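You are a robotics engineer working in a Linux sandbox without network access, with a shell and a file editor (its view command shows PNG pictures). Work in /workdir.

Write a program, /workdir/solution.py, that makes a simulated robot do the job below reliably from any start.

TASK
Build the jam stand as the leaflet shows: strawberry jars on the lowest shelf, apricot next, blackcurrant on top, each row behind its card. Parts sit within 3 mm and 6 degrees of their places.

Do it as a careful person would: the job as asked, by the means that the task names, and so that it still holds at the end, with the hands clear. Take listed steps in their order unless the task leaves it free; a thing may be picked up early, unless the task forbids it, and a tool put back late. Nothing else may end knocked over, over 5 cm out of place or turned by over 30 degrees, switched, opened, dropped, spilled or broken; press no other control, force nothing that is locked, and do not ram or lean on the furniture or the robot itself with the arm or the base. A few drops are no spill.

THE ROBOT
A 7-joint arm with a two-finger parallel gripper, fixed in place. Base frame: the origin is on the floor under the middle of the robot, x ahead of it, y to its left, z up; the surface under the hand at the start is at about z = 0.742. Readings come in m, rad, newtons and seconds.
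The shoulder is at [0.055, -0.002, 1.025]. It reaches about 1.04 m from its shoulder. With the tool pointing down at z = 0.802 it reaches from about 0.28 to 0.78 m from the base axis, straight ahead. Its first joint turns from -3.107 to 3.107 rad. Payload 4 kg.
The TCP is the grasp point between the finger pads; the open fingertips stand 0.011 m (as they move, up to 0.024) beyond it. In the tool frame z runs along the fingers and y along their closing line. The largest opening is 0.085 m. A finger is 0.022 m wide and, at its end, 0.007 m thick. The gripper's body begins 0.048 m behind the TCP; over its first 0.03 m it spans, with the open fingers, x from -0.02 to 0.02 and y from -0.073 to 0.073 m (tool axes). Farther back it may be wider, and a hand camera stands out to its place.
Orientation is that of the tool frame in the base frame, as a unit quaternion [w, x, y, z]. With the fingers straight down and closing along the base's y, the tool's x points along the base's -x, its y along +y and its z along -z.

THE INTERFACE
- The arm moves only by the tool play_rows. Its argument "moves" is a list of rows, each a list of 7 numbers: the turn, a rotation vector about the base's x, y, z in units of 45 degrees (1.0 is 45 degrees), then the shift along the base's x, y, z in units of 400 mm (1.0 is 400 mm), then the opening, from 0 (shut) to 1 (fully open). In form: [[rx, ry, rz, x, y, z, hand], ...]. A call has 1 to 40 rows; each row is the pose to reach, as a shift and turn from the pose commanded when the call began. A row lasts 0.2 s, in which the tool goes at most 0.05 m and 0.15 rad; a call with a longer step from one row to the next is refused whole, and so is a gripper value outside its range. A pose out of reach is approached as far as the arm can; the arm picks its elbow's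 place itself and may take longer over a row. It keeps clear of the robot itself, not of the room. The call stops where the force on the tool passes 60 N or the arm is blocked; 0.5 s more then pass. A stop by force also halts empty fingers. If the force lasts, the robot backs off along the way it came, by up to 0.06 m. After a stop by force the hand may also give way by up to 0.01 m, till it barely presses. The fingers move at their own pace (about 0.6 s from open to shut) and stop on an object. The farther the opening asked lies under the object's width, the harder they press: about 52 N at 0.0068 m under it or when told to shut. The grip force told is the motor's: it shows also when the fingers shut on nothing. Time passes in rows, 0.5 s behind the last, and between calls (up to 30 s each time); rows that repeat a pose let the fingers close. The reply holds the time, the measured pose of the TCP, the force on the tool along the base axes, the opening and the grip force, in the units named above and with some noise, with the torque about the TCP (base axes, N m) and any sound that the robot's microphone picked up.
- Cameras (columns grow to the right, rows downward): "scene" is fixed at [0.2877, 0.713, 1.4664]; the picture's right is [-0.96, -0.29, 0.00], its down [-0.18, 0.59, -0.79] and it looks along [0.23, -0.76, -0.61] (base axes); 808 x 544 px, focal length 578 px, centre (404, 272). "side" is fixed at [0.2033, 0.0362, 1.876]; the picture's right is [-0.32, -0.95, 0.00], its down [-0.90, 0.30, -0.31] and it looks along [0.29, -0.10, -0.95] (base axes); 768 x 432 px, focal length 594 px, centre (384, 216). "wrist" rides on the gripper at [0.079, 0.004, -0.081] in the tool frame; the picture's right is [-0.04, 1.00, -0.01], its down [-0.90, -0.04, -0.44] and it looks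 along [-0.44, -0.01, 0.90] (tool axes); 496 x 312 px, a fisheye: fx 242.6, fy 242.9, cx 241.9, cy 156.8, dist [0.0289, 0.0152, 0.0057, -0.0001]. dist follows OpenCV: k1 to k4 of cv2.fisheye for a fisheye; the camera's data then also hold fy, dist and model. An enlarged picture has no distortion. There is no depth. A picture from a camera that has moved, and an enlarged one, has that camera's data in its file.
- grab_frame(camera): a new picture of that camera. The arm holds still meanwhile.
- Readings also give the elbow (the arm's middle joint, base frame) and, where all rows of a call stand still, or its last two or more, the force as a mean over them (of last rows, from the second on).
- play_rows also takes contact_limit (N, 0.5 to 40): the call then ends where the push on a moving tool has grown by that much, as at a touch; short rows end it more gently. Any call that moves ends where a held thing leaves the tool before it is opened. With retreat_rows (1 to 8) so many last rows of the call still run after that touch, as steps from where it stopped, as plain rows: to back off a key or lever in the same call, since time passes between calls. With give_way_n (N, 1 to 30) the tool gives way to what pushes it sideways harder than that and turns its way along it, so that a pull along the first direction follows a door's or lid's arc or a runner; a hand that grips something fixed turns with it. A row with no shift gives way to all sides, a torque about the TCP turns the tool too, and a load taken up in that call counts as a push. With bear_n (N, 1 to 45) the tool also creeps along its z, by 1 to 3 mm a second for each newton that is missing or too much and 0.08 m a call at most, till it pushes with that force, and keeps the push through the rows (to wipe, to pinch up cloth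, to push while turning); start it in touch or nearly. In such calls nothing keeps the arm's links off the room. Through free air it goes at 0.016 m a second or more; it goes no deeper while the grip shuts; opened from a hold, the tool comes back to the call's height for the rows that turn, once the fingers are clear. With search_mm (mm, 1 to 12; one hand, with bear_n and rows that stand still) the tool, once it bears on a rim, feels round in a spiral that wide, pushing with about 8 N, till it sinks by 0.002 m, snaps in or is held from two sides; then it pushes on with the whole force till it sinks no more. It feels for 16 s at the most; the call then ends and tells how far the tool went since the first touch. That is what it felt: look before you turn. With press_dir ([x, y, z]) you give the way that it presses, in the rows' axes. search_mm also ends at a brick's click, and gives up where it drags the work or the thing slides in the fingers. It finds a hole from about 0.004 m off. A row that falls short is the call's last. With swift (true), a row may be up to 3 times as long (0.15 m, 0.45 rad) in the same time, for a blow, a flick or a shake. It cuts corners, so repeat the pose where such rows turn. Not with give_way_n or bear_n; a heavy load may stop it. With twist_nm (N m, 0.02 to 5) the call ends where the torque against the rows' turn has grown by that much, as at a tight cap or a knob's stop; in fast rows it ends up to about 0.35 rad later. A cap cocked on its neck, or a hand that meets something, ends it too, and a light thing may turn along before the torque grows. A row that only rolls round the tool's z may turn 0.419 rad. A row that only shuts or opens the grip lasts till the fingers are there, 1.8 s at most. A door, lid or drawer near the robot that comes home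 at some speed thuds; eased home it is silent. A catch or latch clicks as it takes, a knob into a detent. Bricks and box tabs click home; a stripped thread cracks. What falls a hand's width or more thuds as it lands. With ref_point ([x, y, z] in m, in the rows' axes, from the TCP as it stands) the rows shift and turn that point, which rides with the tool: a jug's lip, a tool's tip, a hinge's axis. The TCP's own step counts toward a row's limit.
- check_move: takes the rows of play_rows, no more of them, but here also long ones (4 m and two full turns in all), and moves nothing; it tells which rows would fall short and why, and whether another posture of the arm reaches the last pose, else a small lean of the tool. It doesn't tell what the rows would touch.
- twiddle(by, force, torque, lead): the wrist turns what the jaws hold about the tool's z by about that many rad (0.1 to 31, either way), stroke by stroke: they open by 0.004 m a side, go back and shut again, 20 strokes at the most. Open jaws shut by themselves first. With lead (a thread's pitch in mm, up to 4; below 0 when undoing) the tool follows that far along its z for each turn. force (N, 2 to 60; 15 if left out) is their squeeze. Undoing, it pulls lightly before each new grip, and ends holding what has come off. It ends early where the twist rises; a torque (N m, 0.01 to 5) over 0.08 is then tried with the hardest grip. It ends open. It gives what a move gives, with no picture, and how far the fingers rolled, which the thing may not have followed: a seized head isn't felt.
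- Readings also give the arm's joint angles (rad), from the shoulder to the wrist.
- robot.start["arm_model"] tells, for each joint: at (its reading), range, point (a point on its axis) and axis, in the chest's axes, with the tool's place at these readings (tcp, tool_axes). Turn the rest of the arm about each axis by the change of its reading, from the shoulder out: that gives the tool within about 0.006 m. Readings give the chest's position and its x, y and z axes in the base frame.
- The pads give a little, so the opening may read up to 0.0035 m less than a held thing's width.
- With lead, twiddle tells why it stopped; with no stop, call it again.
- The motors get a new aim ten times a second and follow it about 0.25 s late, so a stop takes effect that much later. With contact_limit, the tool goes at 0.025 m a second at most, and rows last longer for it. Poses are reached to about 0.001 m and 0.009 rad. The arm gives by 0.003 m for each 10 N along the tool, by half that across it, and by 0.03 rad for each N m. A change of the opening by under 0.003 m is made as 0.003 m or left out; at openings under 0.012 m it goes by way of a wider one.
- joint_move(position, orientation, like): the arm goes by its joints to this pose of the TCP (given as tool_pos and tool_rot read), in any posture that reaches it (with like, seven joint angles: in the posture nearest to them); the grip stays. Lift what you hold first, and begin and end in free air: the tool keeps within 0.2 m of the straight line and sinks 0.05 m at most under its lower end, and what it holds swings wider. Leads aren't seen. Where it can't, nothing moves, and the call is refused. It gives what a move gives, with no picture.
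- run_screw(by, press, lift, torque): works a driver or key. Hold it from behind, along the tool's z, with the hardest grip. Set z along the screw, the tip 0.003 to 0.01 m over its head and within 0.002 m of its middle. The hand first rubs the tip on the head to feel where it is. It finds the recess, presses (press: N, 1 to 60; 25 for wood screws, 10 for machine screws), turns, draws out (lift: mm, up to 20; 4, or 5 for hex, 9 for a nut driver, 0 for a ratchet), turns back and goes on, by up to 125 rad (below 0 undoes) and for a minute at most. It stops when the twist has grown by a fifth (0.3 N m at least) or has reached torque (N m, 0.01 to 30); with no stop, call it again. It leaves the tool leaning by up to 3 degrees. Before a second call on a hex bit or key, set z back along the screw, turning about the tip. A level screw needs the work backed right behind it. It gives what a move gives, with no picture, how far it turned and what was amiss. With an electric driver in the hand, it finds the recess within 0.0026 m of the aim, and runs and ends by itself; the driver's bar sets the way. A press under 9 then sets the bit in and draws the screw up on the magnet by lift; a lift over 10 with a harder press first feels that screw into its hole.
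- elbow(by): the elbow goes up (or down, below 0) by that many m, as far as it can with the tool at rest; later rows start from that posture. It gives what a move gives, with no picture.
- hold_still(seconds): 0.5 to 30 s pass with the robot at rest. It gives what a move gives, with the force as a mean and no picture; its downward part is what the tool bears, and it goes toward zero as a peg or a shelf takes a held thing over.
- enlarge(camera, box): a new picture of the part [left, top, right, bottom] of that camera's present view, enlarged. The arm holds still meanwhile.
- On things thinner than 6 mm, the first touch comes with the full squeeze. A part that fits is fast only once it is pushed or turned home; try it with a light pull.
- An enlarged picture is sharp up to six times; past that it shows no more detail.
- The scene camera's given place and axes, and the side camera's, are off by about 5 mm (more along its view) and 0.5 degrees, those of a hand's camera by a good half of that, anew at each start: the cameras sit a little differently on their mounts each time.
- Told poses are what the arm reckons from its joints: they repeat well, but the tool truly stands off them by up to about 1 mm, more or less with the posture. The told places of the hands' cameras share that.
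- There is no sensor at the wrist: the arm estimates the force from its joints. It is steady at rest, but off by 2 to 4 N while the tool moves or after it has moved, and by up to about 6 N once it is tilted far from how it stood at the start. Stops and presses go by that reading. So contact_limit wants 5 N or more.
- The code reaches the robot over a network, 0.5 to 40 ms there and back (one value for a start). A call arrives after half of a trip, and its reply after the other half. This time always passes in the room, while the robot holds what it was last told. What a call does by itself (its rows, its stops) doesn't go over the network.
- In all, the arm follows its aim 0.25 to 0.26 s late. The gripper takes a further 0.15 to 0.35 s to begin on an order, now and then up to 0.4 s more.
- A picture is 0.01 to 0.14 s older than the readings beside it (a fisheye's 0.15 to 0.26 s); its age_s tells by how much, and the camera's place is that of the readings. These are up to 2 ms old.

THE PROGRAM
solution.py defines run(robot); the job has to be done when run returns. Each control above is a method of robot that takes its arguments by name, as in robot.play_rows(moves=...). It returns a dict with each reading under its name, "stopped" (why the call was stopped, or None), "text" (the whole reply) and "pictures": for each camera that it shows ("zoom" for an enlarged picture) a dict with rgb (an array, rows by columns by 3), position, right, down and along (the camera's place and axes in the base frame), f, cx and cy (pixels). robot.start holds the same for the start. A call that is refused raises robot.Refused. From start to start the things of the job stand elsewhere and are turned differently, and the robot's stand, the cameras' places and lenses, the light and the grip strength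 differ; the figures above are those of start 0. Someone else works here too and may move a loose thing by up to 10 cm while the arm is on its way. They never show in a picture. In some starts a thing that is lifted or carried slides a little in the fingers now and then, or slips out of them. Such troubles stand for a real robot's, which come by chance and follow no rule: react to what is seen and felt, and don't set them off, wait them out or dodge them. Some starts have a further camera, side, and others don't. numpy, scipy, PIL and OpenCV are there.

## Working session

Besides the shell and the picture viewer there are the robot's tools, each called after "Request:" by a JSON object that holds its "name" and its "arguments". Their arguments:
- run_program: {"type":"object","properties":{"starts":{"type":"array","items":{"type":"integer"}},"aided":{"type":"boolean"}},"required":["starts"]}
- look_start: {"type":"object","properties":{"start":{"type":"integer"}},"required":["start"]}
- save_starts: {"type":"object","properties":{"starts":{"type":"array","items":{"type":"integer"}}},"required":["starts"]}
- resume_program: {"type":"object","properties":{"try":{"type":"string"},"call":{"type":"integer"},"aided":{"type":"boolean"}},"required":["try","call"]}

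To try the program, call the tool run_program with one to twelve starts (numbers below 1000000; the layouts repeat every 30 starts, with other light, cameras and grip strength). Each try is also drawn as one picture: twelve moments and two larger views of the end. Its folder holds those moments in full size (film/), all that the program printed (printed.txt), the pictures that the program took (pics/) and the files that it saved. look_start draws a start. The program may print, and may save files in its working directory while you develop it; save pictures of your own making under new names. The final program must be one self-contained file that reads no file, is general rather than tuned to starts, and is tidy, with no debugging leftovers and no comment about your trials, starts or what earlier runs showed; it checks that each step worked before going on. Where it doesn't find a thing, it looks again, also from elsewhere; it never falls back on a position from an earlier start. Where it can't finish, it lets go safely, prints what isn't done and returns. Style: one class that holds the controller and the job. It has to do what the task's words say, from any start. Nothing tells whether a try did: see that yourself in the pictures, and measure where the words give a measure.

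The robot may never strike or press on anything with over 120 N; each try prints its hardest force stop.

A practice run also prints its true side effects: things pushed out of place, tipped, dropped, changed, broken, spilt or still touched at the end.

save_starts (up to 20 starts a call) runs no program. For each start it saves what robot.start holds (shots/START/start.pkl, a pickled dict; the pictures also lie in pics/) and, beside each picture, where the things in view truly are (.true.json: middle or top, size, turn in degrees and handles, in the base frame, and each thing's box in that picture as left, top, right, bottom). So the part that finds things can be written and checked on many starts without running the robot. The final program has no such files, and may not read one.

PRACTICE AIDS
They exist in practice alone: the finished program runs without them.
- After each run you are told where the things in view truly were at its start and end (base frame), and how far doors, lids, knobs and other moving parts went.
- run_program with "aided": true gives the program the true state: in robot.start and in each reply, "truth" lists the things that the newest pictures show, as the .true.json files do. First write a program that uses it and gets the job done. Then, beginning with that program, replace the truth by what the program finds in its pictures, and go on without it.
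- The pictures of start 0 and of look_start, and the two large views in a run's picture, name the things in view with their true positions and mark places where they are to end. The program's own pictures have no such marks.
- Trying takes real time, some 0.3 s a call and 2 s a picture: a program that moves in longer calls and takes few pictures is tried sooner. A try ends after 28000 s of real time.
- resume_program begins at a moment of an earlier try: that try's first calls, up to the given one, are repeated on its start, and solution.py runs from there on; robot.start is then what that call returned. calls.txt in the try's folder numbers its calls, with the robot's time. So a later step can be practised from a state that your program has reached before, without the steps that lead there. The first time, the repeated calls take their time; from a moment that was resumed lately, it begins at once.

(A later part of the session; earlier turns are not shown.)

View /workdir/dev/a.png

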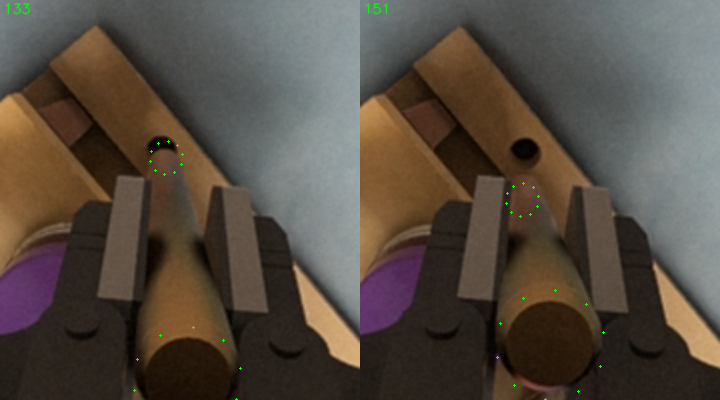

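```bash
cd /workdir/dev; ls; cmp final_d.py ../solution.py && echo same; for f in p1_geometry p2_vision p3_motion p4_see p5_job; do diff old6/$f.py $f.py; done; cat res.py | head -40; cat few.py; ls ../ ; ls ../runs | tail -15
```

```text
a.png
a0.png
a1.png
a12.png
a19.png
a2.png
a21.png
a3.png
a4.png
a6.png
b.png
b19.png
b3.png
b6.png
build.py
c.png
cases.pkl
ct.py
cv1.py
cv2_.py
cv3.py
dj.py
dj2.py
dj3.py
dj4.py
dj5.py
dj6.py
drop.py
drop2.py
drop3.py
drop4.py
drop5.py
drop6.py
dv.py
e1.py
e2.py
ed.py
explore_base.py
few.py
fin.py
fin2.py
final_a.py
final_b.py
final_c.py
final_d.py
g2.py
g3.py
geofit.py
gset.pkl
gset.py
gt.py
gt2.py
gt3.py
gv.py
hooks.py
ht.py
ims.pkl
job_survey.py
lint.py
mc.py
mc1.py
mc2.py
mc3.py
mk116.py
mkres.py
mkun.py
mont.py
noend.py
o1.txt
o2.txt
old1
old2
old3
old4
old5
old6
ot.py
p1_geometry.py
p2_vision.py
p3_motion.py
p4_see.py
p5_job.py
ps.pkl
ps0.py
ps1.py
ps2.py
rep.py
rep2.py
rep3.py
res.py
res116.py
s106.pkl
sd.py
sol.py
sol_b.py
st.py
st2.py
st3.py
st4.py
state0.pkl
state1.pkl
state19.pkl
state2.pkl
state3.pkl
state4.pkl
state6.pkl
sv.py
t1.py
t2.py
t3.py
t4.py
t5.py
t6.py
t7.py
t8.py
t9.py
tg.sh
tn.py
tn2.py
tn3.py
tn4.py
tn5.py
tr.py
tt.py
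un_124.pkl
vis0.py
zv.py
same
42,43c42,43
< POST_PROBES = 1.2 * MM * np.array(sorted(itertools.product(range(-1, 2), range(-9, 10)),
<                                          key=lambda step: (1 + 1.9 * abs(step[0])) * (1 + abs(step[1]))))
---
> POST_PROBES = 1.2 * MM * np.array(sorted(itertools.product(range(-2, 3), range(-9, 10)),
>                                          key=lambda step: (1 + step[0] ** 2) * (2 + abs(step[1])))[:70])
210a211,216
>     def racked(self):
>         """The rack with the parts that stand in it."""
>         racks = self.parts("rack")
>         return racks + [part for part, rack in itertools.product(without(self.scene, racks), racks)
>                         if upright(part.pose) and distance(rack, part.pose[None, :3, 3]) < 0]
> 
241,244c247
<         stand, racked = self.stand(), self.parts("rack")
<         racked += [part for part in without(self.scene, racked)
<                    if racked and upright(part.pose) and distance(racked[0], part.pose[None, :3, 3]) < 0]
<         for group in (stand, racked):
---
>         for group in (self.stand(), self.racked()):
337c340
<             part, freedom = new_part("post's top", part.pose, part.size), np.eye(6)[2]
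---
>             part, freedom = new_part("post's top", part.pose, part.size), np.eye(6)[2] * (not felt)
362c365,381
<         self.load.part.pose, self.load.held = part.pose, inverse(self.tool) @ part.pose
---
>         self.load.held = inverse(self.tool) @ part.pose
>         if self.load.part.kind == "post":
>             self.follow_swing(views, scene, shift(z=6 * MM) @ pads, felt)
>         self.load.part.pose = self.tool @ self.load.held
> 
>     def follow_swing(self, views, scene, pivot, felt):
>         """A touch at its foot may swing a post between the pads; its top shows by how much."""
>         load, swings = self.load, np.outer(np.linspace(-0.15, 0.15, 31), np.eye(6)[3])
>         known = felt and load.top is not None
>         top = new_part("post's top", self.tool @ (load.top if known else load.held), load.part.size)
>         try_steps([top], views, scene, pivot, swings, MM)
>         refine([top], views, scene, pivot, [0.5 * MM, 0, 0, 0.03, 0, 0])
>         seen = inverse(self.tool) @ top.pose if agreement([top], views, scene) > 0.55 else None
>         say('  swing', round(agreement([top], views, scene), 2), known and seen is not None and round(1000 * difference(load.top, seen)[4]))  # DEV
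>         if known and seen is not None:
>             load.held = seen @ inverse(load.top) @ load.held
>         load.top = seen
168c168,171
<         if not self.locate([part], [self.look_at(part, part.pose @ grasp)], 0.3 if part.misses else 0.6):
---
>         views, racked = [self.look_at(part, part.pose @ grasp)], self.racked()
>         # A shiny post shows poorly, but its rack vouches for it.
>         vouched = part.kind == "post" and not without([part], racked) and self.locate(racked, views, 0.6)
>         if not self.locate([part], views, 0.3 if part.misses or vouched else 0.6):
183c186
<         self.set_grip(plan.hold.width - (1.5 * MM if edgewise else 8 * MM))
---
>         self.set_grip(plan.hold.width - (1.5 * MM if edgewise else 14 * MM))
188c191
<                             origin=SimpleNamespace(supports=[], pose=part.pose, depth=20 * MM))
---
>                             origin=SimpleNamespace(supports=[], pose=part.pose, depth=20 * MM), top=None)
208c211
<         # A shelf keeps off the next step's riser; a post's foot swings far when it slides.
---
>         # A shelf keeps off the next step's riser; a post is looked at after every touch.
210,211c213
<         probes = POST_PROBES if kind == "post" else PROBES
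<         for count in (5, 11, len(probes)):
---
>         for probes in POST_PROBES[:, None] if kind == "post" else (PROBES[:5], PROBES[:11], PROBES):
221c223
<             rim = self.feel(target(), seat.depth, probes[:count])
---
>             rim = self.feel(target(), seat.depth, probes)
225c227
<                 sag = max(rim - seat.depth, -2 * MM)
---
>                 sag = max(rim - seat.depth, -2 * MM) if rim > seat.depth - 6 * MM else 0
233c235
<             if heights:
---
>             if probe.any():
239c241
<             if not depth or -6.5 * MM < heights[-1] < min(max(depth, *heights) - 3.5 * MM, 8.5 * MM):
---
>             if not depth or -6.5 * MM < heights[-1] < min(max(depth, *heights) - 3.5 * MM, 6 * MM):

import base64, zlib
ST, MEM = pickle.loads(zlib.decompress(base64.b64decode("eJzFnXlATNsfwJMK2bK+bOn9yB6RKMs7EQZRSughmaapmXYzUyrPvsZEGGRLItlVRFEmIkKLtKpok1KIeNbH785ySo1vL5577/2jO517zr2f+z3fc+73fM+2SmXXP1VK0mO5aICwBV/g7uHBtheZCVUEbG+ByNq1mZKSgOvKHqOtN1RPXeDu7mLr4c4fo71Ab6j+iJFGQ7QlZ4ORkrORkcFIG1kUnrtAGkVPEk78GS7/ZaPOcncTMFkCWwd3HotdL470squ7K9tNoBjuyON62C7l2gs4UhBDA30iiMn3wPfRGzpc3cmd6ybQZro5urBlgIaGw6V8w0cM0dYlUunpS0hGGehLb6o3QvLf8NGGQ7RHDB1hMNpGne1i575UmnL4yFHSOEajJHFGjjAgwDlsvkCbeHeugOvuJiPU0xsuu5XkTLwjIRAckekthVgwvN57DJG/2PCGATjUxkZESJ6Qt4ihJD+ELbHURTaiAQyUcXfgoqAerYgfD+av37jzEQO9fGjRLaWFLVsekxC+NCa+Qd0PVN0ghC1sWy9DgHR10dVkGfSv8b7JMBEDRWUZbvhz+lth62/yjAiO2Ss59gnbfJtzspesGt6vwjvjCwM9eJeS23XjYIaYs1MQ67TiIwN95IVr39h/jIEW281Mf3XiMwO9lsRQbsMwVm43V0VzpydbqCrNStmtrkuih5YwUDS+w9/3JEcyW9iufqbK4ncfVVzZ00T3mx/V7H82P4x5S7xVXd5K4kqjNxRpnRDqyUhR9I1nEZvITQ8uS+DJI561XCRU5bPYbmyRpJC2rM/7JOTA0n3OFgzxfUIH3NO1GehDxI0Rd+YdJ8TA4zpyBHKJPlK6f+m3Pxko72CkLiGnbzJLxd59qfxmmaNNE8NeBjHEZbqFbXss8WKIS5dFfrnpakPcjOni7uYojSa+f2ZiQtKLewxU7Ns+YPeVvQxx+a6KonC/YLawmYOIYbxqhIPkECqzvIn/fIxliqzM8iH+WyJXa1WmI9uWT6jBGSlPN2FznqOdyMyTL2zF5Lnaurrbs12k76vMxK8w4s20joF+hFJ8ilumPTyVIXb31Jg5pxeXUAo3Vu/NrZoz0NxqNf/oy7cIpciefaRKuYZQijZm77fs8ZZIg9AwNs64+Jbuk7YP3BTAMJb/kGZIfLM9iZ/S+VkMY/kPNhwXHX4cY7jfUolhrPLHy0W32wgaiRuvNLdbh6n/BDOM5T+AuASlh6Qw1KrX2WiLyvVa0XUKIo53505yNOwlQwjn5G05vaQtQ+wsqwPqqxeKHdVhpMozUwYKjeI/O+94mIGSgvtbWi0+Kbt8PW4cEUGVKBphvcr2ZQxhoNxvL6fllv8xcf4LBkqtmpuZejKFqHLWdnTb4z9LdjkjxWPMpxXbiR9pnU4M0pvDQPelOtCf3aCeIvTOurgbQZOIOndUjSVeUoXpza0tQo0UAqmyleMCXLpw+32zscn131GcpNa3YFj3YIY4RVL4BbEM8Qv+6uy8N5vkqa+/H30hZCSRepIUk4FmS2BHMGWXi6Nat+9/RY9Q+CLG2c6+RQyU4yeRgfxyuQyZSD3BjygaxxvIdx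CuImp/1BVfNb4L115WUfjJDrawuYDl0bAWlwtPHGTuZZtz5jRb2Epai39byYhx5aHwwAYYOJ7428v4n29+1FJ6ekpKmKqAaefCFgm7unm6evgMtWW589hDXT1dBFwmj8f0ERHvwmK6MHminURFJI1DnO0FPh5sSYiyg6HIb9NGkaVogGlzYbNxIjMzs+lfiUP6x1RJILIzaRnXbfz8YK+nSLSBiCdU4XN92SLOPI6NScv4rwLrqtGv5FdUXd09CfXnzBG2seWxiY8TX8DzZAmI53CshS3c7GVAO0WmSutFJs3sRLLHNjNVMVXZIOLY+Jms+jjmiuq7ry9RyljrhJ4f5otneKilP09joQ6jpqf99oIl7vpgobg8fT5aGoasXxDxlt6LjzyV7oaUHJ6Hot/N0Nx1bF5hAUv81PfuI6s7buIhrq1VK4l4SgVrEj//9gdSavSoRiLifTk9baRiJSTEFwnbz+a6eriwzZiubL4HkyUR2kBLadWm4sx1syfEYcfksyV1PIdJiJTD5ThLXo/jil9OzbSl9OUmrmqm+LyGIeMem/vvcVsjD49HAxduu/52QCyqH66Yfnob5cEbu8agfdKv8t7a9O9XOMUKdm5C3hX9hrc8/VfD9OIdz/9CBosuiz+feJU+026VeMyF215XD21G975ELnsdvgpp8rM7vp5wCf3V+SyjyFcApUc/lh5zV4urLKK11ldGiDH/Mmk8ETKU3se39vxR/h5AetTU9JL8FaoQ3+Dv5VSdGvI4D6rKClLFWr1ul2l8eVH72m6DHHZHnCpEPWXhYnd5PHy95P2Vw3s8CgE1q0a4IH3/el08qRqyOA4Sc1JSoBRQm6+XgmoGL9v8+a/9ZWjTrsWdko4VoylmrLXBx3Jl79nCwYXp5e7JIxoEaq5cPp9QZ1PCImUKBGxXD4HkH087jpdMmzk+Eg1muziIOMsUH9cC63B8E3TYR65r3O0S5biKFmpPeMW6dxD5ADqIf6lnH/EYr75HjHXd/JyIvYl1EAX+rWYbOIMtz1tFHcI63PD51teOHzUz5qM58nP95yukRz+b3tpIomTnxJenSZTQC+V9kCjbWtRjWEFftdW7UHf5WfZePIX0+Lk/m17+fNTU9FLlWtOY+vPlat2tgfqPW/HnjaEp+UgeLuY3UH+/a31XZakWKWjEV+nxEpVo/14efLO8qeqv+IXh+MFFQSk4b7LGnqco7dnq14/NipGhVnhZZsts2c0CzDjbTZU4O+qrPGcXoeyBPyeLw9VlBizHQlAWp8bHbO23RrEqwLI4q1la6h1bQY4s/irODlrp/xQ5hCcUOU0sRu3epBpVTyBNFn3/d7jVOcdiUBb7+PvHPP/8GJSFj0ZY0azzz8iRRc7pwkD3k0+RVbN8swnjitEyP0ND57ysxmQhMXHs2d+tCZv0NZd8kyyiz4pl561Ix1N5X8seK5Ds/yCEw6H0+OimMredbuRBhfQ4/F+ej5yJb56myjGF9Di8fjpFfpGm5EEh8q+7R+05Vl7TQOnxcTzRdLTfhPAfTo/5iVrLZIvLJYX00fL0P1+T6Sf2YfKnFYEaWzC594k9r0pAjU1/HTeyf1yTP+Q/prG6v9scnLjyKepUOE3zj6RCdNM7ffw9r7xGS28qoazpPyeLXqOsuhxTfwzKosbpWLmTzkN6ZDG156Btv4ueIuGguOwnTwvRPePliZxXDxsvvTwmy/nnSy8+ZN/TDShOtWNnlBiLDtzQDudxDiMcXj9dtdhSpra1cstNeTe7JHQLmrX7962eS5ah2fLzful9Viukl9k/YQrprRpNX8svtz+Oyfl2oxlE2Vv8JKDWjhLJ7ajL9UpfXfrPchtZnl6M089qYnqZ3XG+yen/vfS+bxZwK6voGUo/0mmX0kLCrvB20d9qMSvu3cv2mqGbylCmLFz8jzzeCZ2J7l8n74u7aGzOsFmSjkYeP97i5p3NcZ4B9jUvD+0ejyU+YPLcHzHDf0xjZz7lmpbHl6C1xzRs3IyK0Z3Vy96snVfUuMYSLRLBdzW2mVxjTYwbqIsCfMLbAURjMUre1PGuPePwnxf3hAXFM7oklYDiZpSHbVD7kgmK+252WciFEJLEfeAOv1kXo3I0sbLZhC0zi1CnPqcu+/lnNiZuJw2i9HOWOXWSnH5KIlHj9T4tHvsElMiE9Fns270zQImopZMokcxp70Mr25UjxnyDNRZHitDw9RlXQgc2avwJVVhMnn2TFLAOriGurH0kRAbJY83ubz+AHi3ZvLX0tS3C4T//tdYep+zvbwZ/obS2TfDbdB62tY3W97WMfUySra0z8tG+AQMrkGP7s1peroXI6pl4yvovWAGFLZgePC7LnSjd39NEI5kmjvtXTYRE0z3X/8nbmXmgaD53PONrOBpukr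n5M+eUlpPUJFO/0i/HMOYZGuxcs8JLlIPctsf2cWPmYtGo8wU85lI7No/nQ5J0dpqP3bcjDDbzjFtn7ckZBiuOyvKnZqIskhomTwsPDPFaXYIs++/6jGzz0P9mZybz2E+wdNrYuRBmDMuTx2O6fV97JM0UR7fvltrmuNTGN0RtCI+9BHLrBZ3NsfUy19pQ6z2on67OY4fTy7wy65B1AysFhwPpUVPT/3ut8Wn4ThcD2yqkdLxw5Zq9BegFd3jCSv6fcWsXWB9Wir+HPoRJw8Uf5PEuVaRp/f15ddy0NreG284mrIiyXYPOfWHHhQ7x37fJeXVtJb3t2ATyrITOmv5d7U3KURozdL9vZCF6vq/voYevcxqtpJs7MXlNyu3aXDZuSItbnqmb0h8Vtt5Ze67fIoWNDJmf1Q+9zctezZ8iqj3LbNVl/94ilH4cDqNQM+NOzISdtWf7EXP0Bp3g/4dvRNHe95VHd8M+iBYG4gu3S2EfRL/A0YPYj0kq6jtebbsSFlWCzvVb/JSvmo16bLxmp8kqk+e2E19SwX2vAtwqqwC3/3QF+MrtSGC0VgkoFZ99RokJzYvpkUrGh9f+bXJLkLhfXu+LH3OQqd2CRcpZT8iXyv0bM9H2drCu9DBoXdDqeh49Urmmb5eZXFiCHtY8T+n8OgsVr1cf3HomBbpy0bWlX/chBaBUUMio8Tc+wB/LgOMRelGvSDIlLHed/WxT8xzdrZz/m3rofZSg63fMYuU9LBUmaVJZxPlD88/dsJ+XqXXXtLMXLJUFwQJd/3KSbM+YiClt3uU+Q9q94//ns6QQGXz5X3KLJ7ewVMxJk0rWb4uKJ4x7BErFIETjRJ/WsP+MVF0pVp/tk7/xOVqctPXx66h0tHfkP5svJ6aSryu7EyKH1fSA+0d2TooJSUoroEcqn+JyWz9Veo5M8322jJuUgXaPOjarL/c++VJxG19xw0ULNsLnaYVe4m+Ev0GklqAO62z3L237DK04vMnrsWYROrYiMP6rTjL5Jchs507nye3geiV7XLGYm5RPj1TMTka80dF5hhaMrcnPf1mIqnuenLSVl/JvUhGqspl8tstP+hH0pcd5uePKGhX5SpoAd1DD8H+3ESMnzuo+g8jUVjYHb7bYVYwMd/VtZXwhIO7QUvtNytHJqK0sXBwtj7eqfMFu0+Nb4qYe6JsxcnwFMvsrdWTIFK/x5Zv9dWa+FdW2CFQOj/yBFgEDvZCN/2pM0gl6AZPDfIpRw3Nj7YAWLmymgwu7aQ5DRTnLelFmyeWaUCvnhuFNl7OHtfrmqN8K0Q7PA4Rc0xFHUF/OfVqUlt3aVoa6rzUn4j9Eh/bXl/Oegi+ETj8Wrw62Lve9WImUvc6Y3Ar7pXIOXXb0eXeDUhReeZ+7dlUxMr3ksuPQmkJFObOFqnw2UyAdvvVN/4qvsCXf08PDnSe9Ih3W2EhXNHDIRp+wJL5eUyWhqj3bQ8CRD6SqjSItmgFmQhUPJo94xtL6vTxO85WVlGxETtbEiem0kPjbSKOjwdge+Vn6yk4sIqmpkpO95A5SgOgsk6l91TcgDODEkVxK/s+PR//l8U/q91DLHz/AiUucnTyJP+x/gcBird8jGwRAdFgye3dmjy0NIHZ+B8JpreRP056ND1mv7Zkfevap//js+j3BF3/o2bEKHzyc/aubkP2YAPf24NE73ydo22684HnmWkwgtUakFE6JxK//BNJweM7PgpT/IhD0X0E+NAbiT3rWmNeCZP9XkP+WNXUg6sq/BuQns6YOpEdjIIGkZw2/FkTYWNY0BeS/ZU0dyNFfBPKTWVMHEtUQxOgnKzQ8TBEPRmnS9+yb4jurMZAfKb4/B1KnrKMbA/kRZf05kLqssWsIovENSFNMjYajiBs3NTpwLKq38/bV/9qZ/QoA9MsAvOoABjjpNyf+Qc2bbu3g41tLHsqQ3QoYEgvYw11uAf9Me18+SBpq2UKDpHHL9vu2c8NDbv3/BN8/T5TK2l1/APIV+7m4/tWKPr5yhkEblu19kC+yq564ohL2IpHNN/R4xKnjUTkgn+6X+IHXx9Inv2NHroZ/OPwQ5Dta01OvphIez0Y2XwjrwSintjBfRidX1lelHNr4+rUdO2/wPrjP6Npu1uQpJ3Jp41OdEHs1Ii8b5EtcfY37iQn7nsnm61CZ8mb7a7h3yXZSdGZBfiZtfDGVAw8qf4V995PaLe7ZSp++8nF34uaINkNhfzGnh+r4rQz65Dep4k25R/9GRrtbBnX5eCmbNj7Dmn6Zr3bAfKpdrLrZ+aXTxieyqorIPA/nr3pNUFw7jzTa+HZ8cX9Q7QiPNktfHzNmtTN9+jfzQvJh+zi4n/ZSwIey4N4ZtPFlx2ZnVLWC7b8qtMVGf9gD0vm6pD7sMqp3ORrtoZ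xWpvZEwf6Th4txPHwdsv/wc8nm88rP/OtZZDTId8NgDO/6JMWRLFTxTbxtNthr1lmQL8Jw+9zzvRTtU6r4gnj3ko4bJ4J8f2qVPJt5gj75beWWPZje7Q7IF9Jlxa3YXorfX6r4NlS0LxxcfRvke2CQ8vH2CMXvG1V8rqdOOiofygX54qNv5LfPU7SfqeKbcbTo5WXhDZAvsSPPoPCjYn83VXwmjukhqeY5IN8ih26uYe0Uv29U8T38a9Hcs9z7IJ+J3rXz6faK7Q+q+C51ndbzZmIGyMcZ75Axz0fx+0sV33GW1hb/mCyQb5/g6+mEiiza+AKWrmFtC8gG+VRGR4UPvnKfNr6pY9r2mpeeCfJ1HKR0MtwklTa+yG1HhQfS4fKRHtY9ffpB+vTPbbLyAo0BaSDfxcj5K5wsFO0/qvhS1Evt1q9IB/kqmVVvPi9WbB/9aj7Xadz3tkHlyCP8zeElS0oV/H/ycDGOh69D/j+q+LD9B/FRZf9BfHrnSmKGeu0G+YLGlo85+jf59hXExx9l0NVi2TWQb8rvY1L/WEOf/Ox1zbVrZt8E+QI0M0+d+Zt8+w/iW3jGe0jGoBsgX7yhzuOY1uTbLxCfddvH/nPHZYN8Z670uKZ0gfzvL8RnkibyTtwqBvnGiQ6GWT9VnDJGFd/QJLWkPs8zQT5TrodF4FP66me/OJ0PKu1SQD49fc3AhPH0lY8Q7+UTu9mng3xWxnHRUy3pk9+Om5YRRXMzQL4NS+duv3CdfPsF4vPNvehXogvrXzFfc5DRAPLtP4hvxIEJJqfcH4B8VcPO8na8vUMb35iSCHbRY7h8XD255OJYL/r0L8LMVTlp812Q70hUhN2CQeS3PyC+GBdNv9weaSBfjr1J7nMjRf/4r+abt44TNeFZhXjXHqsht24Wi3FK3P8rD0c4Hr4O9f9SxYf9fxAfVf4/iA/bfxAfVfYfxLfq0+5BLzqlgXxLmydGVKnRl7/v/z4yDCmlg3yGX/oZT11Dvn0P8b25GB11zvk+yMfRWsq32kO+fQCWD9cFugd2PAL55hx2nbMfke9fg/jODjBZ9oKfAvJpbEx8paOr2L9PFZ9g4FoO16QA5Ksxu/5kBJ/89gfE1xq17znVJgvky9F0GrIoib78Lc/5ULToci7I91mn/cySAvLtP4gvVyd1Vv8zeSDfUJvjOuZm9JXfa0b6Aweuywf59vZeNPBSb/LtK4jP53NccfXNhyBf0D/Hk1lq9NkvpRZzLEclwuXDISBhelYz+srvoRbntU/2yAT5TPc3f/c2inz/KcSnlCwa0JuXDfKtmr7LddNN8vWv7byIlw9iy8WHslRs/WfU2c94/J88XIzj4etUjf+D+HD/L8QH9f9SxYf9fxAf5P+jig/bfxAfZP9RxbfkdfjIgKoHIN/qt9d6Xvqb/PE5EJ9r5M3LStYwX2SXjrMSWpM/Pgzi2zJy5F4vVAjyBQW2HKF+gfzxQxBf2razE6f2uw/yRSl3XmzjSP74Z4ivqm+A6+Vhj0E+X+HldSapiv4rqvjWjen5+95pOSDf/zRUWyWPp698LM5Qe3ruWB7IJxxjNfvo0RTa+Cx/z5/jvbcA5PO2MlG+el3Rf0UV3xgD46G+Ho9Avpu6r1vPGJBEG9/rd3eeTojMB/lSKzZahb69QRvfwpl28zZGwuVjcfs4s81V9OmfZvN4nU8tskG+ATrjw5Ks7tHG5337sK7HolyQb8faxaIXfEX/+K/ms3z3oTRzfZnY/cSKPxlXymrvi+d/yMPFOB6+Ds3/wM8lmw+P/4P4qBr/B/Hh/l+Ij6r+X4gP+/8gPqr8fxAftv8gPsj+o4qPy3tovCQhHeS74XxD7dAExfqPKr6OA5dH2zx7DPKlRluzuyaR79+A+O6ZJ9yO3p4G8u3T8a5JLCG/fwHiKy89WjNo/yOQ7+G9+ZULPijaB1TxrfqoF9YqKhvks9SbMy7Xkvz+QbD+E/Vw1e6YB/I9930TE5tymzY+s6LqvHKVApDPoqKfs+hcMm18o95aXXiWB/P1c9vBs7dMoI3vxaXHrpG98kG+xVazvJahq7TxWbddWvCuVw7Id83cJiqkK33lt3NCxilnfhbI58cuaFu8IpE2PsGmi+cLk2D5vUlQ+qQWpNj++NV8b+SL1j/Ai9vLDzz/Vx4uxvHwdWj+L1V8eP4HxEfV/A+ID4//g/ioGv8H8eH+X4iPqv5fiA/7/yA+yP9HFR+2/yA+quw/iO+RfHcUiC92rGx3FLr4PNUcjEOjC0C+jcfdMtsKyR+fA/ElJR+Jal30BOS7kM44VzGNfPsF4hPlcNt/ci0G+dB5Uy3tT/Tl71odW96GnqUg361VRcun91b0D1HF9/lu0olnXeD83f3O77cOq+grv9WZn3Y5r4b5lA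QrR70OId9+gfhmjL7GMw+B81ddr8tKU4/rtPE1KxYO4oXA5WP/nOk+eo706d+j2CsdhiQXgXws5zv33VPJt58hvm2HTu9yeA/LLyXp+VXRi1uk832V79fxRbZ/R+198fov8nAxjoevQ+u/UMWH5/+CfBTN/4X48PwPiI+q+R8QHx7/B/FRNf4P4sP9vxAf1P9LFR/2/0F8VPn/ID5s/0F8VNl/EJ/NfNm+QRDfCXXZvkF08Zle91/G4+aDfDpzE9ihYsXdS6jiK87uNsxibSbIpxpgMLdcnb7yIV6i8taxMAfkG6qrkTxnEH3yC7+ay9J78BDkW2x/IvTaPvrKb2D6+HEjTuaBfHf72Z4Y6EK+/wXim7Xr9tsPlbkgX5rKyZlZluT7XyC+K89s2agKLh+Be27cmWpGn/55Bcfpn5+QAfItD1FZylEmf34FxJfNPjR2QGAWyBdpsfv5xw7k+682LSkPPTgmXzw6et59jegqMU6J1/+ThyMcD1+H1v+jiq92/ReAj6r1XyA+PP8X4qNq/i/Eh+d/QHxUzf+A+PD4P4gPGv9HFR/u/4X4qOr/hfiw/w/io8r/B/Fh+w/io8r+g/gunBo9m2cEy++V7qtUzYibtPGtuvjPaWZiEch3+ZqxjbsN+eNLID635jXtnwtKQD6V/M1BPhvI7x+E+MpO2DAs3EpBPs70OHMLR/rK78Pz2/TTc2E+3yCLsxM7k99/DvGN6jJH4+JHOH/9uy5Hb89G0ff9EGvfzvkIl4+c8Jq9tin06d+dfebndujAfMGJ/NdBo8j3P0N8vsuN9ZNnwfafus6exwlz4knnm6OxNLjsaAVauMotQLNvSe3z8frP8nCE4+Hr0PrPVPHh9f8gPqrW/4P48PovEB9V679AfHj+L8RH1fxfiA/P/4D4oPkfVPHh8X8QH1Xj/yA+3P8L8VHV/wvxYf8fxEeV/w/MX7n9B/FRZf9BfLvXbGwbciwf5Ls+aOrb4nXkj3+B+Ma0i+HmNysE+ZLdHw5OG0F++wjii7zQ57DxJ5hP033Diwet6Cu/x67O8b/mAOufGsu7dOlF8vtXIT5l7R5OoRth+Wn0bqd7fy3542MhPrddySYB7QtAvsOTTPpf9KVP/waZDu6ows4D+bjzE1a+LSZ/fS6Ib7NG2+4+V2D5ZUSXuXRXJr/9VjjkRc75fqXIzaR1eGRe3fwsvP+HPBzhePg6tP8HVXx4/WeQj6L1nyE+vP4fxEfV+n8QH17/BeKjav0XiA/P/4X4oPm/VPHh+R8QH1XzPyA+PP4P4qNq/B/Eh/t/IT6q+n8hPuz/g/io8v9BfNj+g/iosv8gvgELzt5zDIe/H10393V9uIB8+wXiC27WTeXeiWKQz/f9XK3IcfSVX1Fr0+oZXWD9C/q4zlRFfIU2vmoXjWS9UbD8Innh+Rf/PE8b37Hf8tfNHgWXj2eL/DnxR+jTvxZPuuR0v/4Ilp+g7bWvra/Rxjcy89NLhhCWn9Ex5sJpc8n3309OsFKJ+XRXzF+happl9LKWD+//Jg9HOB6+Du3/RhUf3v8D5KNo/w+ID6//DPFRtf4zxIfX/4P4qFr/D+LD679AfND6L1Tx4fm/EB9V838hPjz/A+Kjav4HxIfH/0F8VI3/g/hw/y/ER1X/L8SH/X8QH1X+P4gP238QH1X2H8TX7fjasXpHSkC+Rw5+qX696Cu/bSOj+ke0g/XvfOWbrD/jye//hfi4nZap7BoGy8/XvAty6BFHG5/W1Smxl4YVgXxmyeJugevo07/PgZ5HlsyHy2/XEsTLriJ//BDEd3qZQ//T62H5rZrAsv3cmvz2+fwFW4w8rUtQwj+z/ZYv/2b9c/n+v/JwhOPh69D+v1Tx4f3fID6q9n+D+PD+HxAfVft/QHx4/WeIj6r1nyE+vP4fxAet/0cVH17/BeKjav0XiA/P/4X4qJr/C/Hh+R8QH1XzPyA+PP4P4qNq/B/Eh/t/IT6q+n8hPuz/g/io8v9BfNj+g/iosv8gvmaxTzuN8IX5OhTFx85ODKeNz6bXmeou++H8nRaZs7/N9WDa+Dre9j5uuB8uH1OOzp2YZhZLX/0cErbt9c1CkC87dW6NWe9LtPEFrw/spPsKlt9p4cHkQBvy/eOWvCDNuQfL0Wb9ceIIXp3/VmRVFZF5vgiHi3E8fF29JiiunQf5/heID+//C/FRtf8vxIf3f4P4qNr/DeLD+39AfFTt/wHx4fWfIT5o/Weq+PD6fxAfZev/AXx4/Rew/FK0/gvEh+f/QnxUzf+F+PD8D4iPqvkfEB8e/wfxUTX+D+LD/b8QH1X9vxAf9v9BfFT5/yA+bP9BfFTZfxBfzApe8ocrcP5m/n4leG3PDmLouWTzuQ38Y33PWLh8zO+55sGaCvr0L7Dlw5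zTyY9h+W1TadVccIY2vs9lNtUaHWH7b0WrHXG7q0NJ50s0Evyv9G4FWn63WZjzy7r9rXZ8cX9Q7fgYhyMcD19PXx8zZrUz+eNPIb7IbUeFB9Lvw3xh3dOnHyS//xziw/v/QnxU7f8L8eH93yA+qvZ/g/jw/h8QH7T/B1V8eP1niI+q9Z8hPrz+H8RH1fp/EB9e/wXio2r9F4gPz/+F+Kia/wvx4fkfEB9V8z8gPjz+D+KjavwfxIf7fyE+qvp/IT7s/4P4qPL/gfont/8gPqrsP4iPcbyT7wpvuHxc1f+bdaySPv1TXrRk6uvkPJBvwzSv2CezyR9/CvGx+sye5dj3EchXZK4/u0sZ+f4X1401Vs66FahnKxO9MfF187dmXkg+bB9XgMMRjoevXwr4UBbcm3z7D+Jzm6y8QGNAGsh3MXL+CicL8uevQnwRZq7KSZvvgnxHoiLsFgwif/wBxIf3/4X4qNr/F+LD+79BfND+b1Tx4f0/ID6q9v+A+PD6zxAfVes/Q3x4/T+Ij6r1/yA+vP4LxEfV+i8QH57/C/FRNf8X4sPzPyA+quZ/QHx4/B/ER9X4P4gP9/9CfFT1/0J82P8H8VHl/4P4sP0H8VFl/0F8VzuldnXo8xDkO3i1auB0b/L99xCfVm64Vp5PPsjHW6avIroYQzrf6QM7SoK5BB/naZ/1vDq+7NjsjKpWhTgc4Xj4ehXaYqM/jHz7BeJLUS+1W78iHeSrZFa9+byYfP8kxBfjoumX2yMN5MuxN8l9bkR+/znEp5QsGtCblw3yrZq+y3XTTfrkh/f/hfig/X+p4sP7v0F8VO3/BvHh/T8gPqr2/wDrF/n6zxAfVes/Q3x4/T+Ij6r1/yA+vP4LxEfV+i8QH57/C/FRNf8X4sPzP8D6j6L5HxAfHv8H8VE1/g/iw/2/EB9V/b8QH/b/QXxU+f8gvlr7D+Cj2/5bGbSj36w0WH5TDH0fFbz5NeOb2J4bREP/D5bB/pU=")))
_init = JamStand.__init__
def init(self, robot):
    robot.start = {**ST, **robot.hold_still(seconds=0.5), 'pictures': ST['pictures']}
    _init(self, robot); vars(self).update(MEM)
JamStand.__init__ = init
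JamStand.ROUNDS = 5
dev
pics
runs
shots
solution.py
start0
033_start43
033_start8
034_start8
035_start43
036_start122
036_start123
036_start124
036_start125
036_start126
036_start127
036_start128
036_start129
036_start130
036_start131
037_start124
```

```bash
cd /workdir/dev; cat p5_job.py
```

```text
    # ------------------------------------------------------------------------ planning

    def lay_out_seats(self):
        """The leaflet's steps: what goes where on which earlier parts, and how deep it sinks in."""
        def seat(kind, supports, at, depth, flavour=None):
            self.seats.append(SimpleNamespace(kind=kind, supports=supports, at=np.array(at) * MM, cost=0,
                                              depth=depth * MM * self.size, flavour=flavour, part=None))
            return self.seats[-1]

        base = seat("base", [], (0, 0, 0), 0)
        base.part, = self.parts("base")
        sides = [seat("side", [base], (x, -8, 8), 10) for x in (-103, 103)]
        shelves = [seat("shelf", sides, (0, 60 * i - 60, 30 + 28 * i), 12.3) for i in range(3)]
        for (shelf, flavour), x in itertools.product(zip(shelves, FLAVOURS), (0, -62, 62)):
            seat("jar", [shelf], (x, 5.5, 5), 9, flavour)
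        for shelf, flavour in zip(shelves, FLAVOURS):
            seat("card", [shelf], (0, -22.5, 4), 10, flavour)
        posts = [seat("post", [base], (x, 98, 8), 24) for x in (-70, 70)]
        seat("sign", posts, (0, 0, 150), 20)

    def goal(self, seat):
        """The pose that the seat's part is to have, by where its supports now stand."""
        if not seat.supports:
            return seat.pose
        anchors = np.array([to_world(support.part, seat.at) for support in seat.supports])
        along = anchors[1] - anchors[0] if len(anchors) == 2 else seat.supports[0].part.pose[:3, 0]
        return shift(*anchors.mean(0)) @ turn(heading(along) * Z)

    def sits(self, part, seat):
        errors = [difference(self.goal(seat) @ spin, part.pose) for spin in SYMMETRIES[part.kind]]
        return (upright(part.pose) and np.linalg.norm(errors[0][:3]) < 3 * MM
                and (part.kind in ROUND or min(abs(error[5]) for error in errors) < 0.09))

    def stand(self):
        return [seat.part for seat in self.seats if seat.part]

    def open_seats(self):
        return [seat for seat in self.seats if not seat.part]

    def spares(self, seat):
        """The loose parts that suit the seat."""
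        return [part for part in without(self.parts(seat.kind), self.stand()) if part.flavour == seat.flavour]

    def stances(self, part, pose, hold, pivot, cants):
        """Reachable and roomy ways to hold the part at the pose; in need the hand cants about the pivot."""
        others, result = without(self.scene, [part]), []
        for spin in spins_from_above(part, pose, hold):
            axis = np.cross(hold.grasp[:3, 1], (pose @ spin)[2, :3])
            for cant in cants:
                lean = spin @ shift(*pivot) @ turn(cant * axis) @ shift(*-pivot)
                tool = pose @ lean @ hold.grasp
                strain = max(self.strain(tool), self.strain(shift(z=30 * MM) @ tool))
                if strain < 1:
                    room = clearance(tool, hold.width, others)
                    height = hand_points(tool, hold.width)[:, 2].min() - self.table
                    if room > 0.2 * MM and height > (26 * abs(cant) - 2) * MM:
                        cost = 2 * strain + 40 * abs(cant) + 10 * np.exp(-room / (3 * MM))
                        result.append(SimpleNamespace(cost=cost, lean=lean, roll=self.polar(tool)[5]))
                    break
        return result

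    def plan(self, part, pose, seats):
        """The best way to take the part at the pose and to hold it at one of the seats."""
        def worth_trying(hold, seat):
            return hold.cost + seat.cost < max(0.6 * best.cost - 0.5, best.cost - 8)

        best, roll = SimpleNamespace(cost=np.inf), self.polar(self.aim)[5]
        may_tip = (pose is part.pose and skin(part)[:, 2].min() < self.table + 3 * MM
                   and not any(seat.supports for seat in seats))
        for hold in holds(changed(part, pose=pose), without(self.scene, [part]) if pose is part.pose else []):
            if not any(worth_trying(hold, seat) for seat in seats):
                break
            if not any(spins_from_above(part, self.goal(seat), hold) for seat in seats):
                continue
            picks = self.stances(part, pose, hold, hold.pads, CANTS if may_tip else SLIGHT_CANTS)
            for seat in (seat for seat in seats if picks and worth_trying(hold, seat)):
                puts = self.stances(part, self.goal(seat), hold, seat.depth / 3 * Z, SLIGHT_CANTS)
                for pick, put in itertools.product(picks, puts):
                    cost = (hold.cost + 2 * hold.hidden + pick.cost + put.cost + seat.cost
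                            + 0.1 * abs(pick.roll - roll) + 0.15 * abs(put.roll - pick.roll))
                    if cost < best.cost:
                        best = SimpleNamespace(cost=cost, part=part, seat=seat, hold=hold, pick=pick, put=put)
        return best

    def free_places(self, part):
        """Roomy places on the table or the bare base where the part could stand or lie."""
        others, places, used = without(self.scene, [part]), [], []
        spots = [spot for spot in self.spots if 0.3 < np.hypot(*(spot[:3, 3] - self.shoulder)[:2]) < 0.6]
        on_table = self.table * Z[None]
        spots.sort(key=lambda spot: -min(distance(other, apply(spot, on_table)) for other in others))
        base, *built = self.stand()
        spots[:0] = [shift(z=18 * MM * self.size - self.table) @ base.pose @ shift(y=-15 * MM),
                     shift(*middle(part)[:2]) @ turn(heading(middle(part) - self.shoulder) * Z)]
        for spot in spots[len(built) > 2:]:
            if len(used) < 5 and all(np.hypot(*(old - spot)[:2, 3]) > 90 * MM for old in used):
                used.append(spot)
                for spin, face in itertools.product(SPINS[::3], [0 * X, *RESTS[part.kind]]):
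                    pose = spot @ spin @ self.laid(part, face)
                    points = skin(changed(part, pose=shift(z=10 * MM) @ pose))
                    if min(distance(other, points) for other in others) > 8 * MM:
                        places.append(SimpleNamespace(supports=[], pose=pose, depth=0, cost=0))
        return places

    def next_move(self, part, seat):
        """The first move of the shortest way to the seat, by places where the hand can take a new hold."""
        targets, places = [seat], self.free_places(part)
        for _ in range(3):
            plan = self.plan(part, part.pose, targets)
            if plan.cost < np.inf:
                return plan
            best_of_face = {tuple(self.goal(place)[2, :3].round()): place for place in targets[::-1]}
            for tried in ([*best_of_face.values(), *targets[1:2]], targets):
                for place in places:
                    place.cost = self.plan(part, place.pose, tried).cost
                if any(place.cost < np.inf for place in places):
                    break
            targets = sorted((place for place in places if place.cost < np.inf), key=lambda place: place.cost)
            places = without(places, targets)
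            say('  level', len(targets), len(places))  # DEV
        return self.plan(part, part.pose, targets)

    def make_room(self, part):
        """A move that takes a loose neighbour away from the part, if there is one."""
        def gap(other):
            return distance(part, skin(other))

        for other in sorted(without(self.scene, [part, *self.stand(), *self.parts("rack")]), key=gap):
            if other.kind in KIT and gap(other) < 30 * MM:
                places = [place for place in self.free_places(other)
                          if upright(place.pose) and gap(changed(other, pose=place.pose)) > 50 * MM]
                plan = self.plan(other, other.pose, places)
                if plan.cost < np.inf:
                    return plan
        return None

    def choose(self):
        """The next move, if any: stray parts first, from the top, and else the easiest part to place."""
        first, *rest = self.open_seats()
        seats = [first, *(seat for seat in rest if seat.kind == first.kind == "card")]
        pairs = [(part, seat) for seat in seats for part in self.spares(seat)]
        if not any(part.misses for part, _ in pairs):
            plans = [self.plan(part, part.pose, [seat]) for part, seat in pairs]
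            if any(plan.cost < np.inf for plan in plans):
                return min(plans, key=lambda plan: plan.cost)
        for part, seat in sorted(pairs, key=lambda pair: (not pair[0].misses, -middle(pair[0])[2])):
            if part.attempts > 2 and (plan := self.make_room(part)):
                return plan
            if any(self.stances(part, part.pose, hold, hold.pads, CANTS)
                   for hold in holds(part, without(self.scene, [part]))):
                plan = self.next_move(part, seat)
                if plan.cost < np.inf:
                    return plan
        return next(filter(None, (self.make_room(part) for part, _ in pairs)), None)

    # ------------------------------------------------------------------------- the job

    def spread(self, pose, plan):
        """An opening that shares the room beside the part between its side and its neighbours'."""
        others, width = without(self.scene, [plan.part]), plan.hold.width
        shut = clearance(pose, width, others)
        gap = next((gap for gap in (8 * MM, 5 * MM, 3 * MM)
                    if clearance(pose, width + 2 * gap, others) > min(gap / 2, 0.8 * shut)), 2 * MM)
        return min(width + 2 * gap, FULL_OPENING)

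    def take(self, plan):
        part, grasp = plan.part, plan.pick.lean @ plan.hold.grasp
        views, racked = [self.look_at(part, part.pose @ grasp)], self.racked()
        # A shiny post shows poorly, but its rack vouches for it.
        vouched = part.kind == "post" and not without([part], racked) and self.locate(racked, views, 0.6)
        if not self.locate([part], views, 0.3 if part.misses or vouched else 0.6):
            raise Trouble(f"the {part.kind} is no longer where it was")
        pose = part.pose @ grasp
        ready = self.above(pose, min(self.aim[2, 3], skin(part)[:, 2].max() + 32 * MM) - pose[2, 3])
        self.grip = self.spread(pose, plan)
        self.creep(self.above(pose, self.aim[2, 3] - pose[2, 3]), ready)
        self.trim(ready, ready[:3, 3])
        bias, edgewise = inverse(ready) @ self.aim, part.kind == "card" and plan.hold.width > 10 * MM
        # A fallen card is so thin that the fingertips first feel for the table.
        if edgewise and not self.creep(shift(z=-14 * MM) @ pose @ bias, pace=2.2 * MM):
            rise = hand_points(self.tool, self.opening)[:, 2].min() - skin(part)[:, 2].min()
            say('  table', rise * 1000)  # DEV
            pose = shift(z=np.clip(rise + MM, -4 * MM, 4 * MM)) @ pose
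        if not self.creep(pose @ bias) and not self.is_at(pose, 3 * MM):
            raise Trouble(f"the fingers met something beside the {part.kind}")
        self.set_grip(plan.hold.width - (1.5 * MM if edgewise else 14 * MM))
        self.settle()
        error = difference(np.eye(4), inverse(self.tool) @ pose)
        say('  closed', round(self.opening * 1000, 1), round(plan.hold.width * 1000, 1), error * 1000)  # DEV
        self.load = changed(plan, held=motion(error * [1, 0, 1, 0, 1, 0]) @ inverse(plan.hold.grasp),
                            origin=SimpleNamespace(supports=[], pose=part.pose, depth=20 * MM), top=None)
        self.check_load()
        self.lift()

    def lift(self):
        """Takes the load clear of its place; a tall one may slide far and still be held."""
        reserve = skin(self.load.part)[:, 2].max() - hand_points(self.aim, self.opening)[:, 2].min()
        clear = shift(z=30 * MM) @ self.aim
        tall = reserve > 35 * MM
        self.slide(clear, self.above(clear, tall * min(reserve, 60 * MM)))
        if tall:
            self.gauge(self.look(), None)
        self.check_load()

    def put(self, seat, stance):
        """Lowers the load into the seat by sight, then by feel. True if it went in."""
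        def target():
            return self.goal(seat) @ stance.lean @ inverse(self.load.held)

        kind, sag = self.load.part.kind, None
        # A shelf keeps off the next step's riser; a post is looked at after every touch.
        aside = shift(*self.goal(seat)[:3, 1] * (-6 * MM if kind == "shelf" else 0))
        for probes in POST_PROBES[:, None] if kind == "post" else (PROBES[:5], PROBES[:11], PROBES):
            self.travel(self.above(aside @ target(), seat.depth + 26 * MM))
            view = self.look()
            self.check_load()
            self.gauge(view, sag)
            if seat.supports and not self.locate(self.stand(), [view]):
                return False
            entry = shift(z=seat.depth + 9 * MM) @ target()
            self.creep(entry)
            self.trim(entry, (entry @ self.load.held)[:3, 3])
            rim = self.feel(target(), seat.depth, probes)
            if rim is None:
                return True
            if kind in (*ROUND, "card"):
                sag = max(rim - seat.depth, -2 * MM) if rim > seat.depth - 6 * MM else 0
        return False

    def feel(self, target, depth, probes):
        """Lowers the load here and there until it sinks in; if it never does, gives the rim's height."""
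        entry, heights = self.aim, []
        for probe in probes:
            over = shift(*turn(heading(entry[:3, 1]) * Z)[:2, :2] @ probe) @ entry
            if probe.any():
                self.slide(shift(z=(entry - self.aim)[2, 3]) @ self.aim, over)
            self.creep(shift(z=-depth - 19 * MM) @ over, pace=2.2 * MM)
            self.check_load()
            heights.append((self.tool - target)[2, 3])
            say('  poke', (probe * 1000).round(1).tolist().__repr__().replace('[', '(').replace(']', ')'), 'err', difference(np.eye(4), inverse(target @ self.load.held) @ self.tool @ self.load.held) * 1000)  # DEV
            if not depth or -6.5 * MM < heights[-1] < min(max(depth, *heights) - 3.5 * MM, 6 * MM):
                return None
        self.slide(over)
        return np.median(heights)

    def let_go(self, seat):
        """Opens the hand just wide enough and draws it up off the part."""
        load, self.load = self.load, None
        load.part.pose = self.tool @ load.held
        self.set_grip(self.spread(self.tool, load))
        self.slide(self.above(self.aim, max(skin(load.part)[:, 2].max() - self.aim[2, 3], 0) + 30 * MM))
        load.part.pose = self.goal(seat)

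    def carry_out(self, plan):
        """Moves one part and checks that it stands where it should."""
        part, seat = plan.part, plan.seat
        say(part.kind, part.flavour, 'seat' if seat.supports else seat.pose[2, :3], 'cost', round(plan.cost, 2), plan.hold.pads * 1000, 'pitch', round(np.degrees(np.arccos(-plan.hold.grasp[2, 2] * 0.9999))))  # DEV
        part.attempts += 1
        self.take(plan)
        if not self.put(seat, plan.put):
            raise Trouble(f"the {part.kind} did not go into its place")
        self.let_go(seat)
        views = [self.look_at(part, self.aim)]
        if seat.supports:
            self.locate(self.stand(), views)
            done = (self.is_seated(part, seat, views)
                    or self.is_seated(part, seat, views + self.close_ups(part)))
        else:
            done = self.locate([part], views)
        if not done:
            raise Trouble(f"the {part.kind} does not sit right")
        seat.part, part.attempts = part, 0

    def drag(self, part):
        """Draws a low part over the table with the fingertips, inward and away from what hems it in."""
        def gain(step):
            return min(20 * MM, *(distance(other, skin(part) + step) for other in others)) + step @ inward / 4

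        others, top = without(self.scene, [part]), np.r_[middle(part)[:2], skin(part)[:, 2].max()]
        if top[2] > self.table + 50 * MM or skin(part)[:, 2].min() > self.table + 3 * MM:
            return
        inward = unit((np.mean(self.spots, axis=0)[:3, 3] - top) * [1, 1, 0])
        pull = shift(*max((30 * MM * spin[:3, 0] for spin in SPINS), key=gain))
        for lean, roll in itertools.product((0, -0.3, -0.6, -0.8), sorted(np.arange(-2, 2, 0.25), key=abs)):
            pose = self.from_polar(heading(top - self.shoulder), 0, 0, 0, lean, roll)
            pose = shift(*top - apply(pose, fingertip(0) * Z)) @ pose
            way = [shift(z=30 * MM) @ pose, pose, pull @ pose]
            if all(self.strain(stop) < 1 and clearance(stop, 0, others) > MM for stop in way):
                self.set_grip(0)
                self.travel(way[0])
                self.creep(shift(z=self.table - 6 * MM - top[2]) @ pose, pace=1.5 * MM)
                say('  drag', part.kind, lean, roll, middle(part) * 1000, pull[:3, 3] * 1000, self.force)  # DEV
                pressed = shift(z=-3 * MM) @ self.aim
                self.play(self.line([pressed, pull @ pressed, pull @ self.aim], 2 * MM))
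                return

    def free_hand(self):
        """Takes what the hand still holds back to where it was, and lifts the open hand clear."""
        if self.load:
            self.mishap = self.tool[:3, 3]
            with contextlib.suppress(Trouble):
                self.check_load()
                self.put(self.load.origin, self.load.pick)
            self.let_go(self.load.origin)
        self.slide(self.above(self.aim, np.clip(self.table + 0.25 - self.aim[2, 3], 0, 0.1)))

    def build(self):
        """Looks the table over and does every step that is still open. True if none was."""
        self.survey(self.tour())
        count = len(self.open_seats())
        for _ in range(count + 3):
            if not self.open_seats():
                break
            plan = self.choose()
            if not plan:
                part = max(self.spares(self.open_seats()[0]), key=lambda spare: spare.misses)
                self.drag(part)
                raise Trouble(f"the hand could not get round the {part.kind}")
            self.carry_out(plan)
        return count == 0

    def run(self):
        for _ in range(self.ROUNDS):
            try:
                if self.build():
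                    print("The jam stand is built.")
                    return
            except (Trouble, self.robot.Refused) as trouble:
                print(f"Looking again: {trouble}.")
                say('TROUBLE', trouble)  # DEV
                with contextlib.suppress(self.robot.Refused):
                    self.free_hand()
        todo = [f"{seat.flavour or ''} {seat.kind}".strip() for seat in self.open_seats()]
        print("Not done:", ", ".join(todo) or ("the last check" if self.seats else "the whole stand"))


def run(robot):
    JamStand(robot).run()
```

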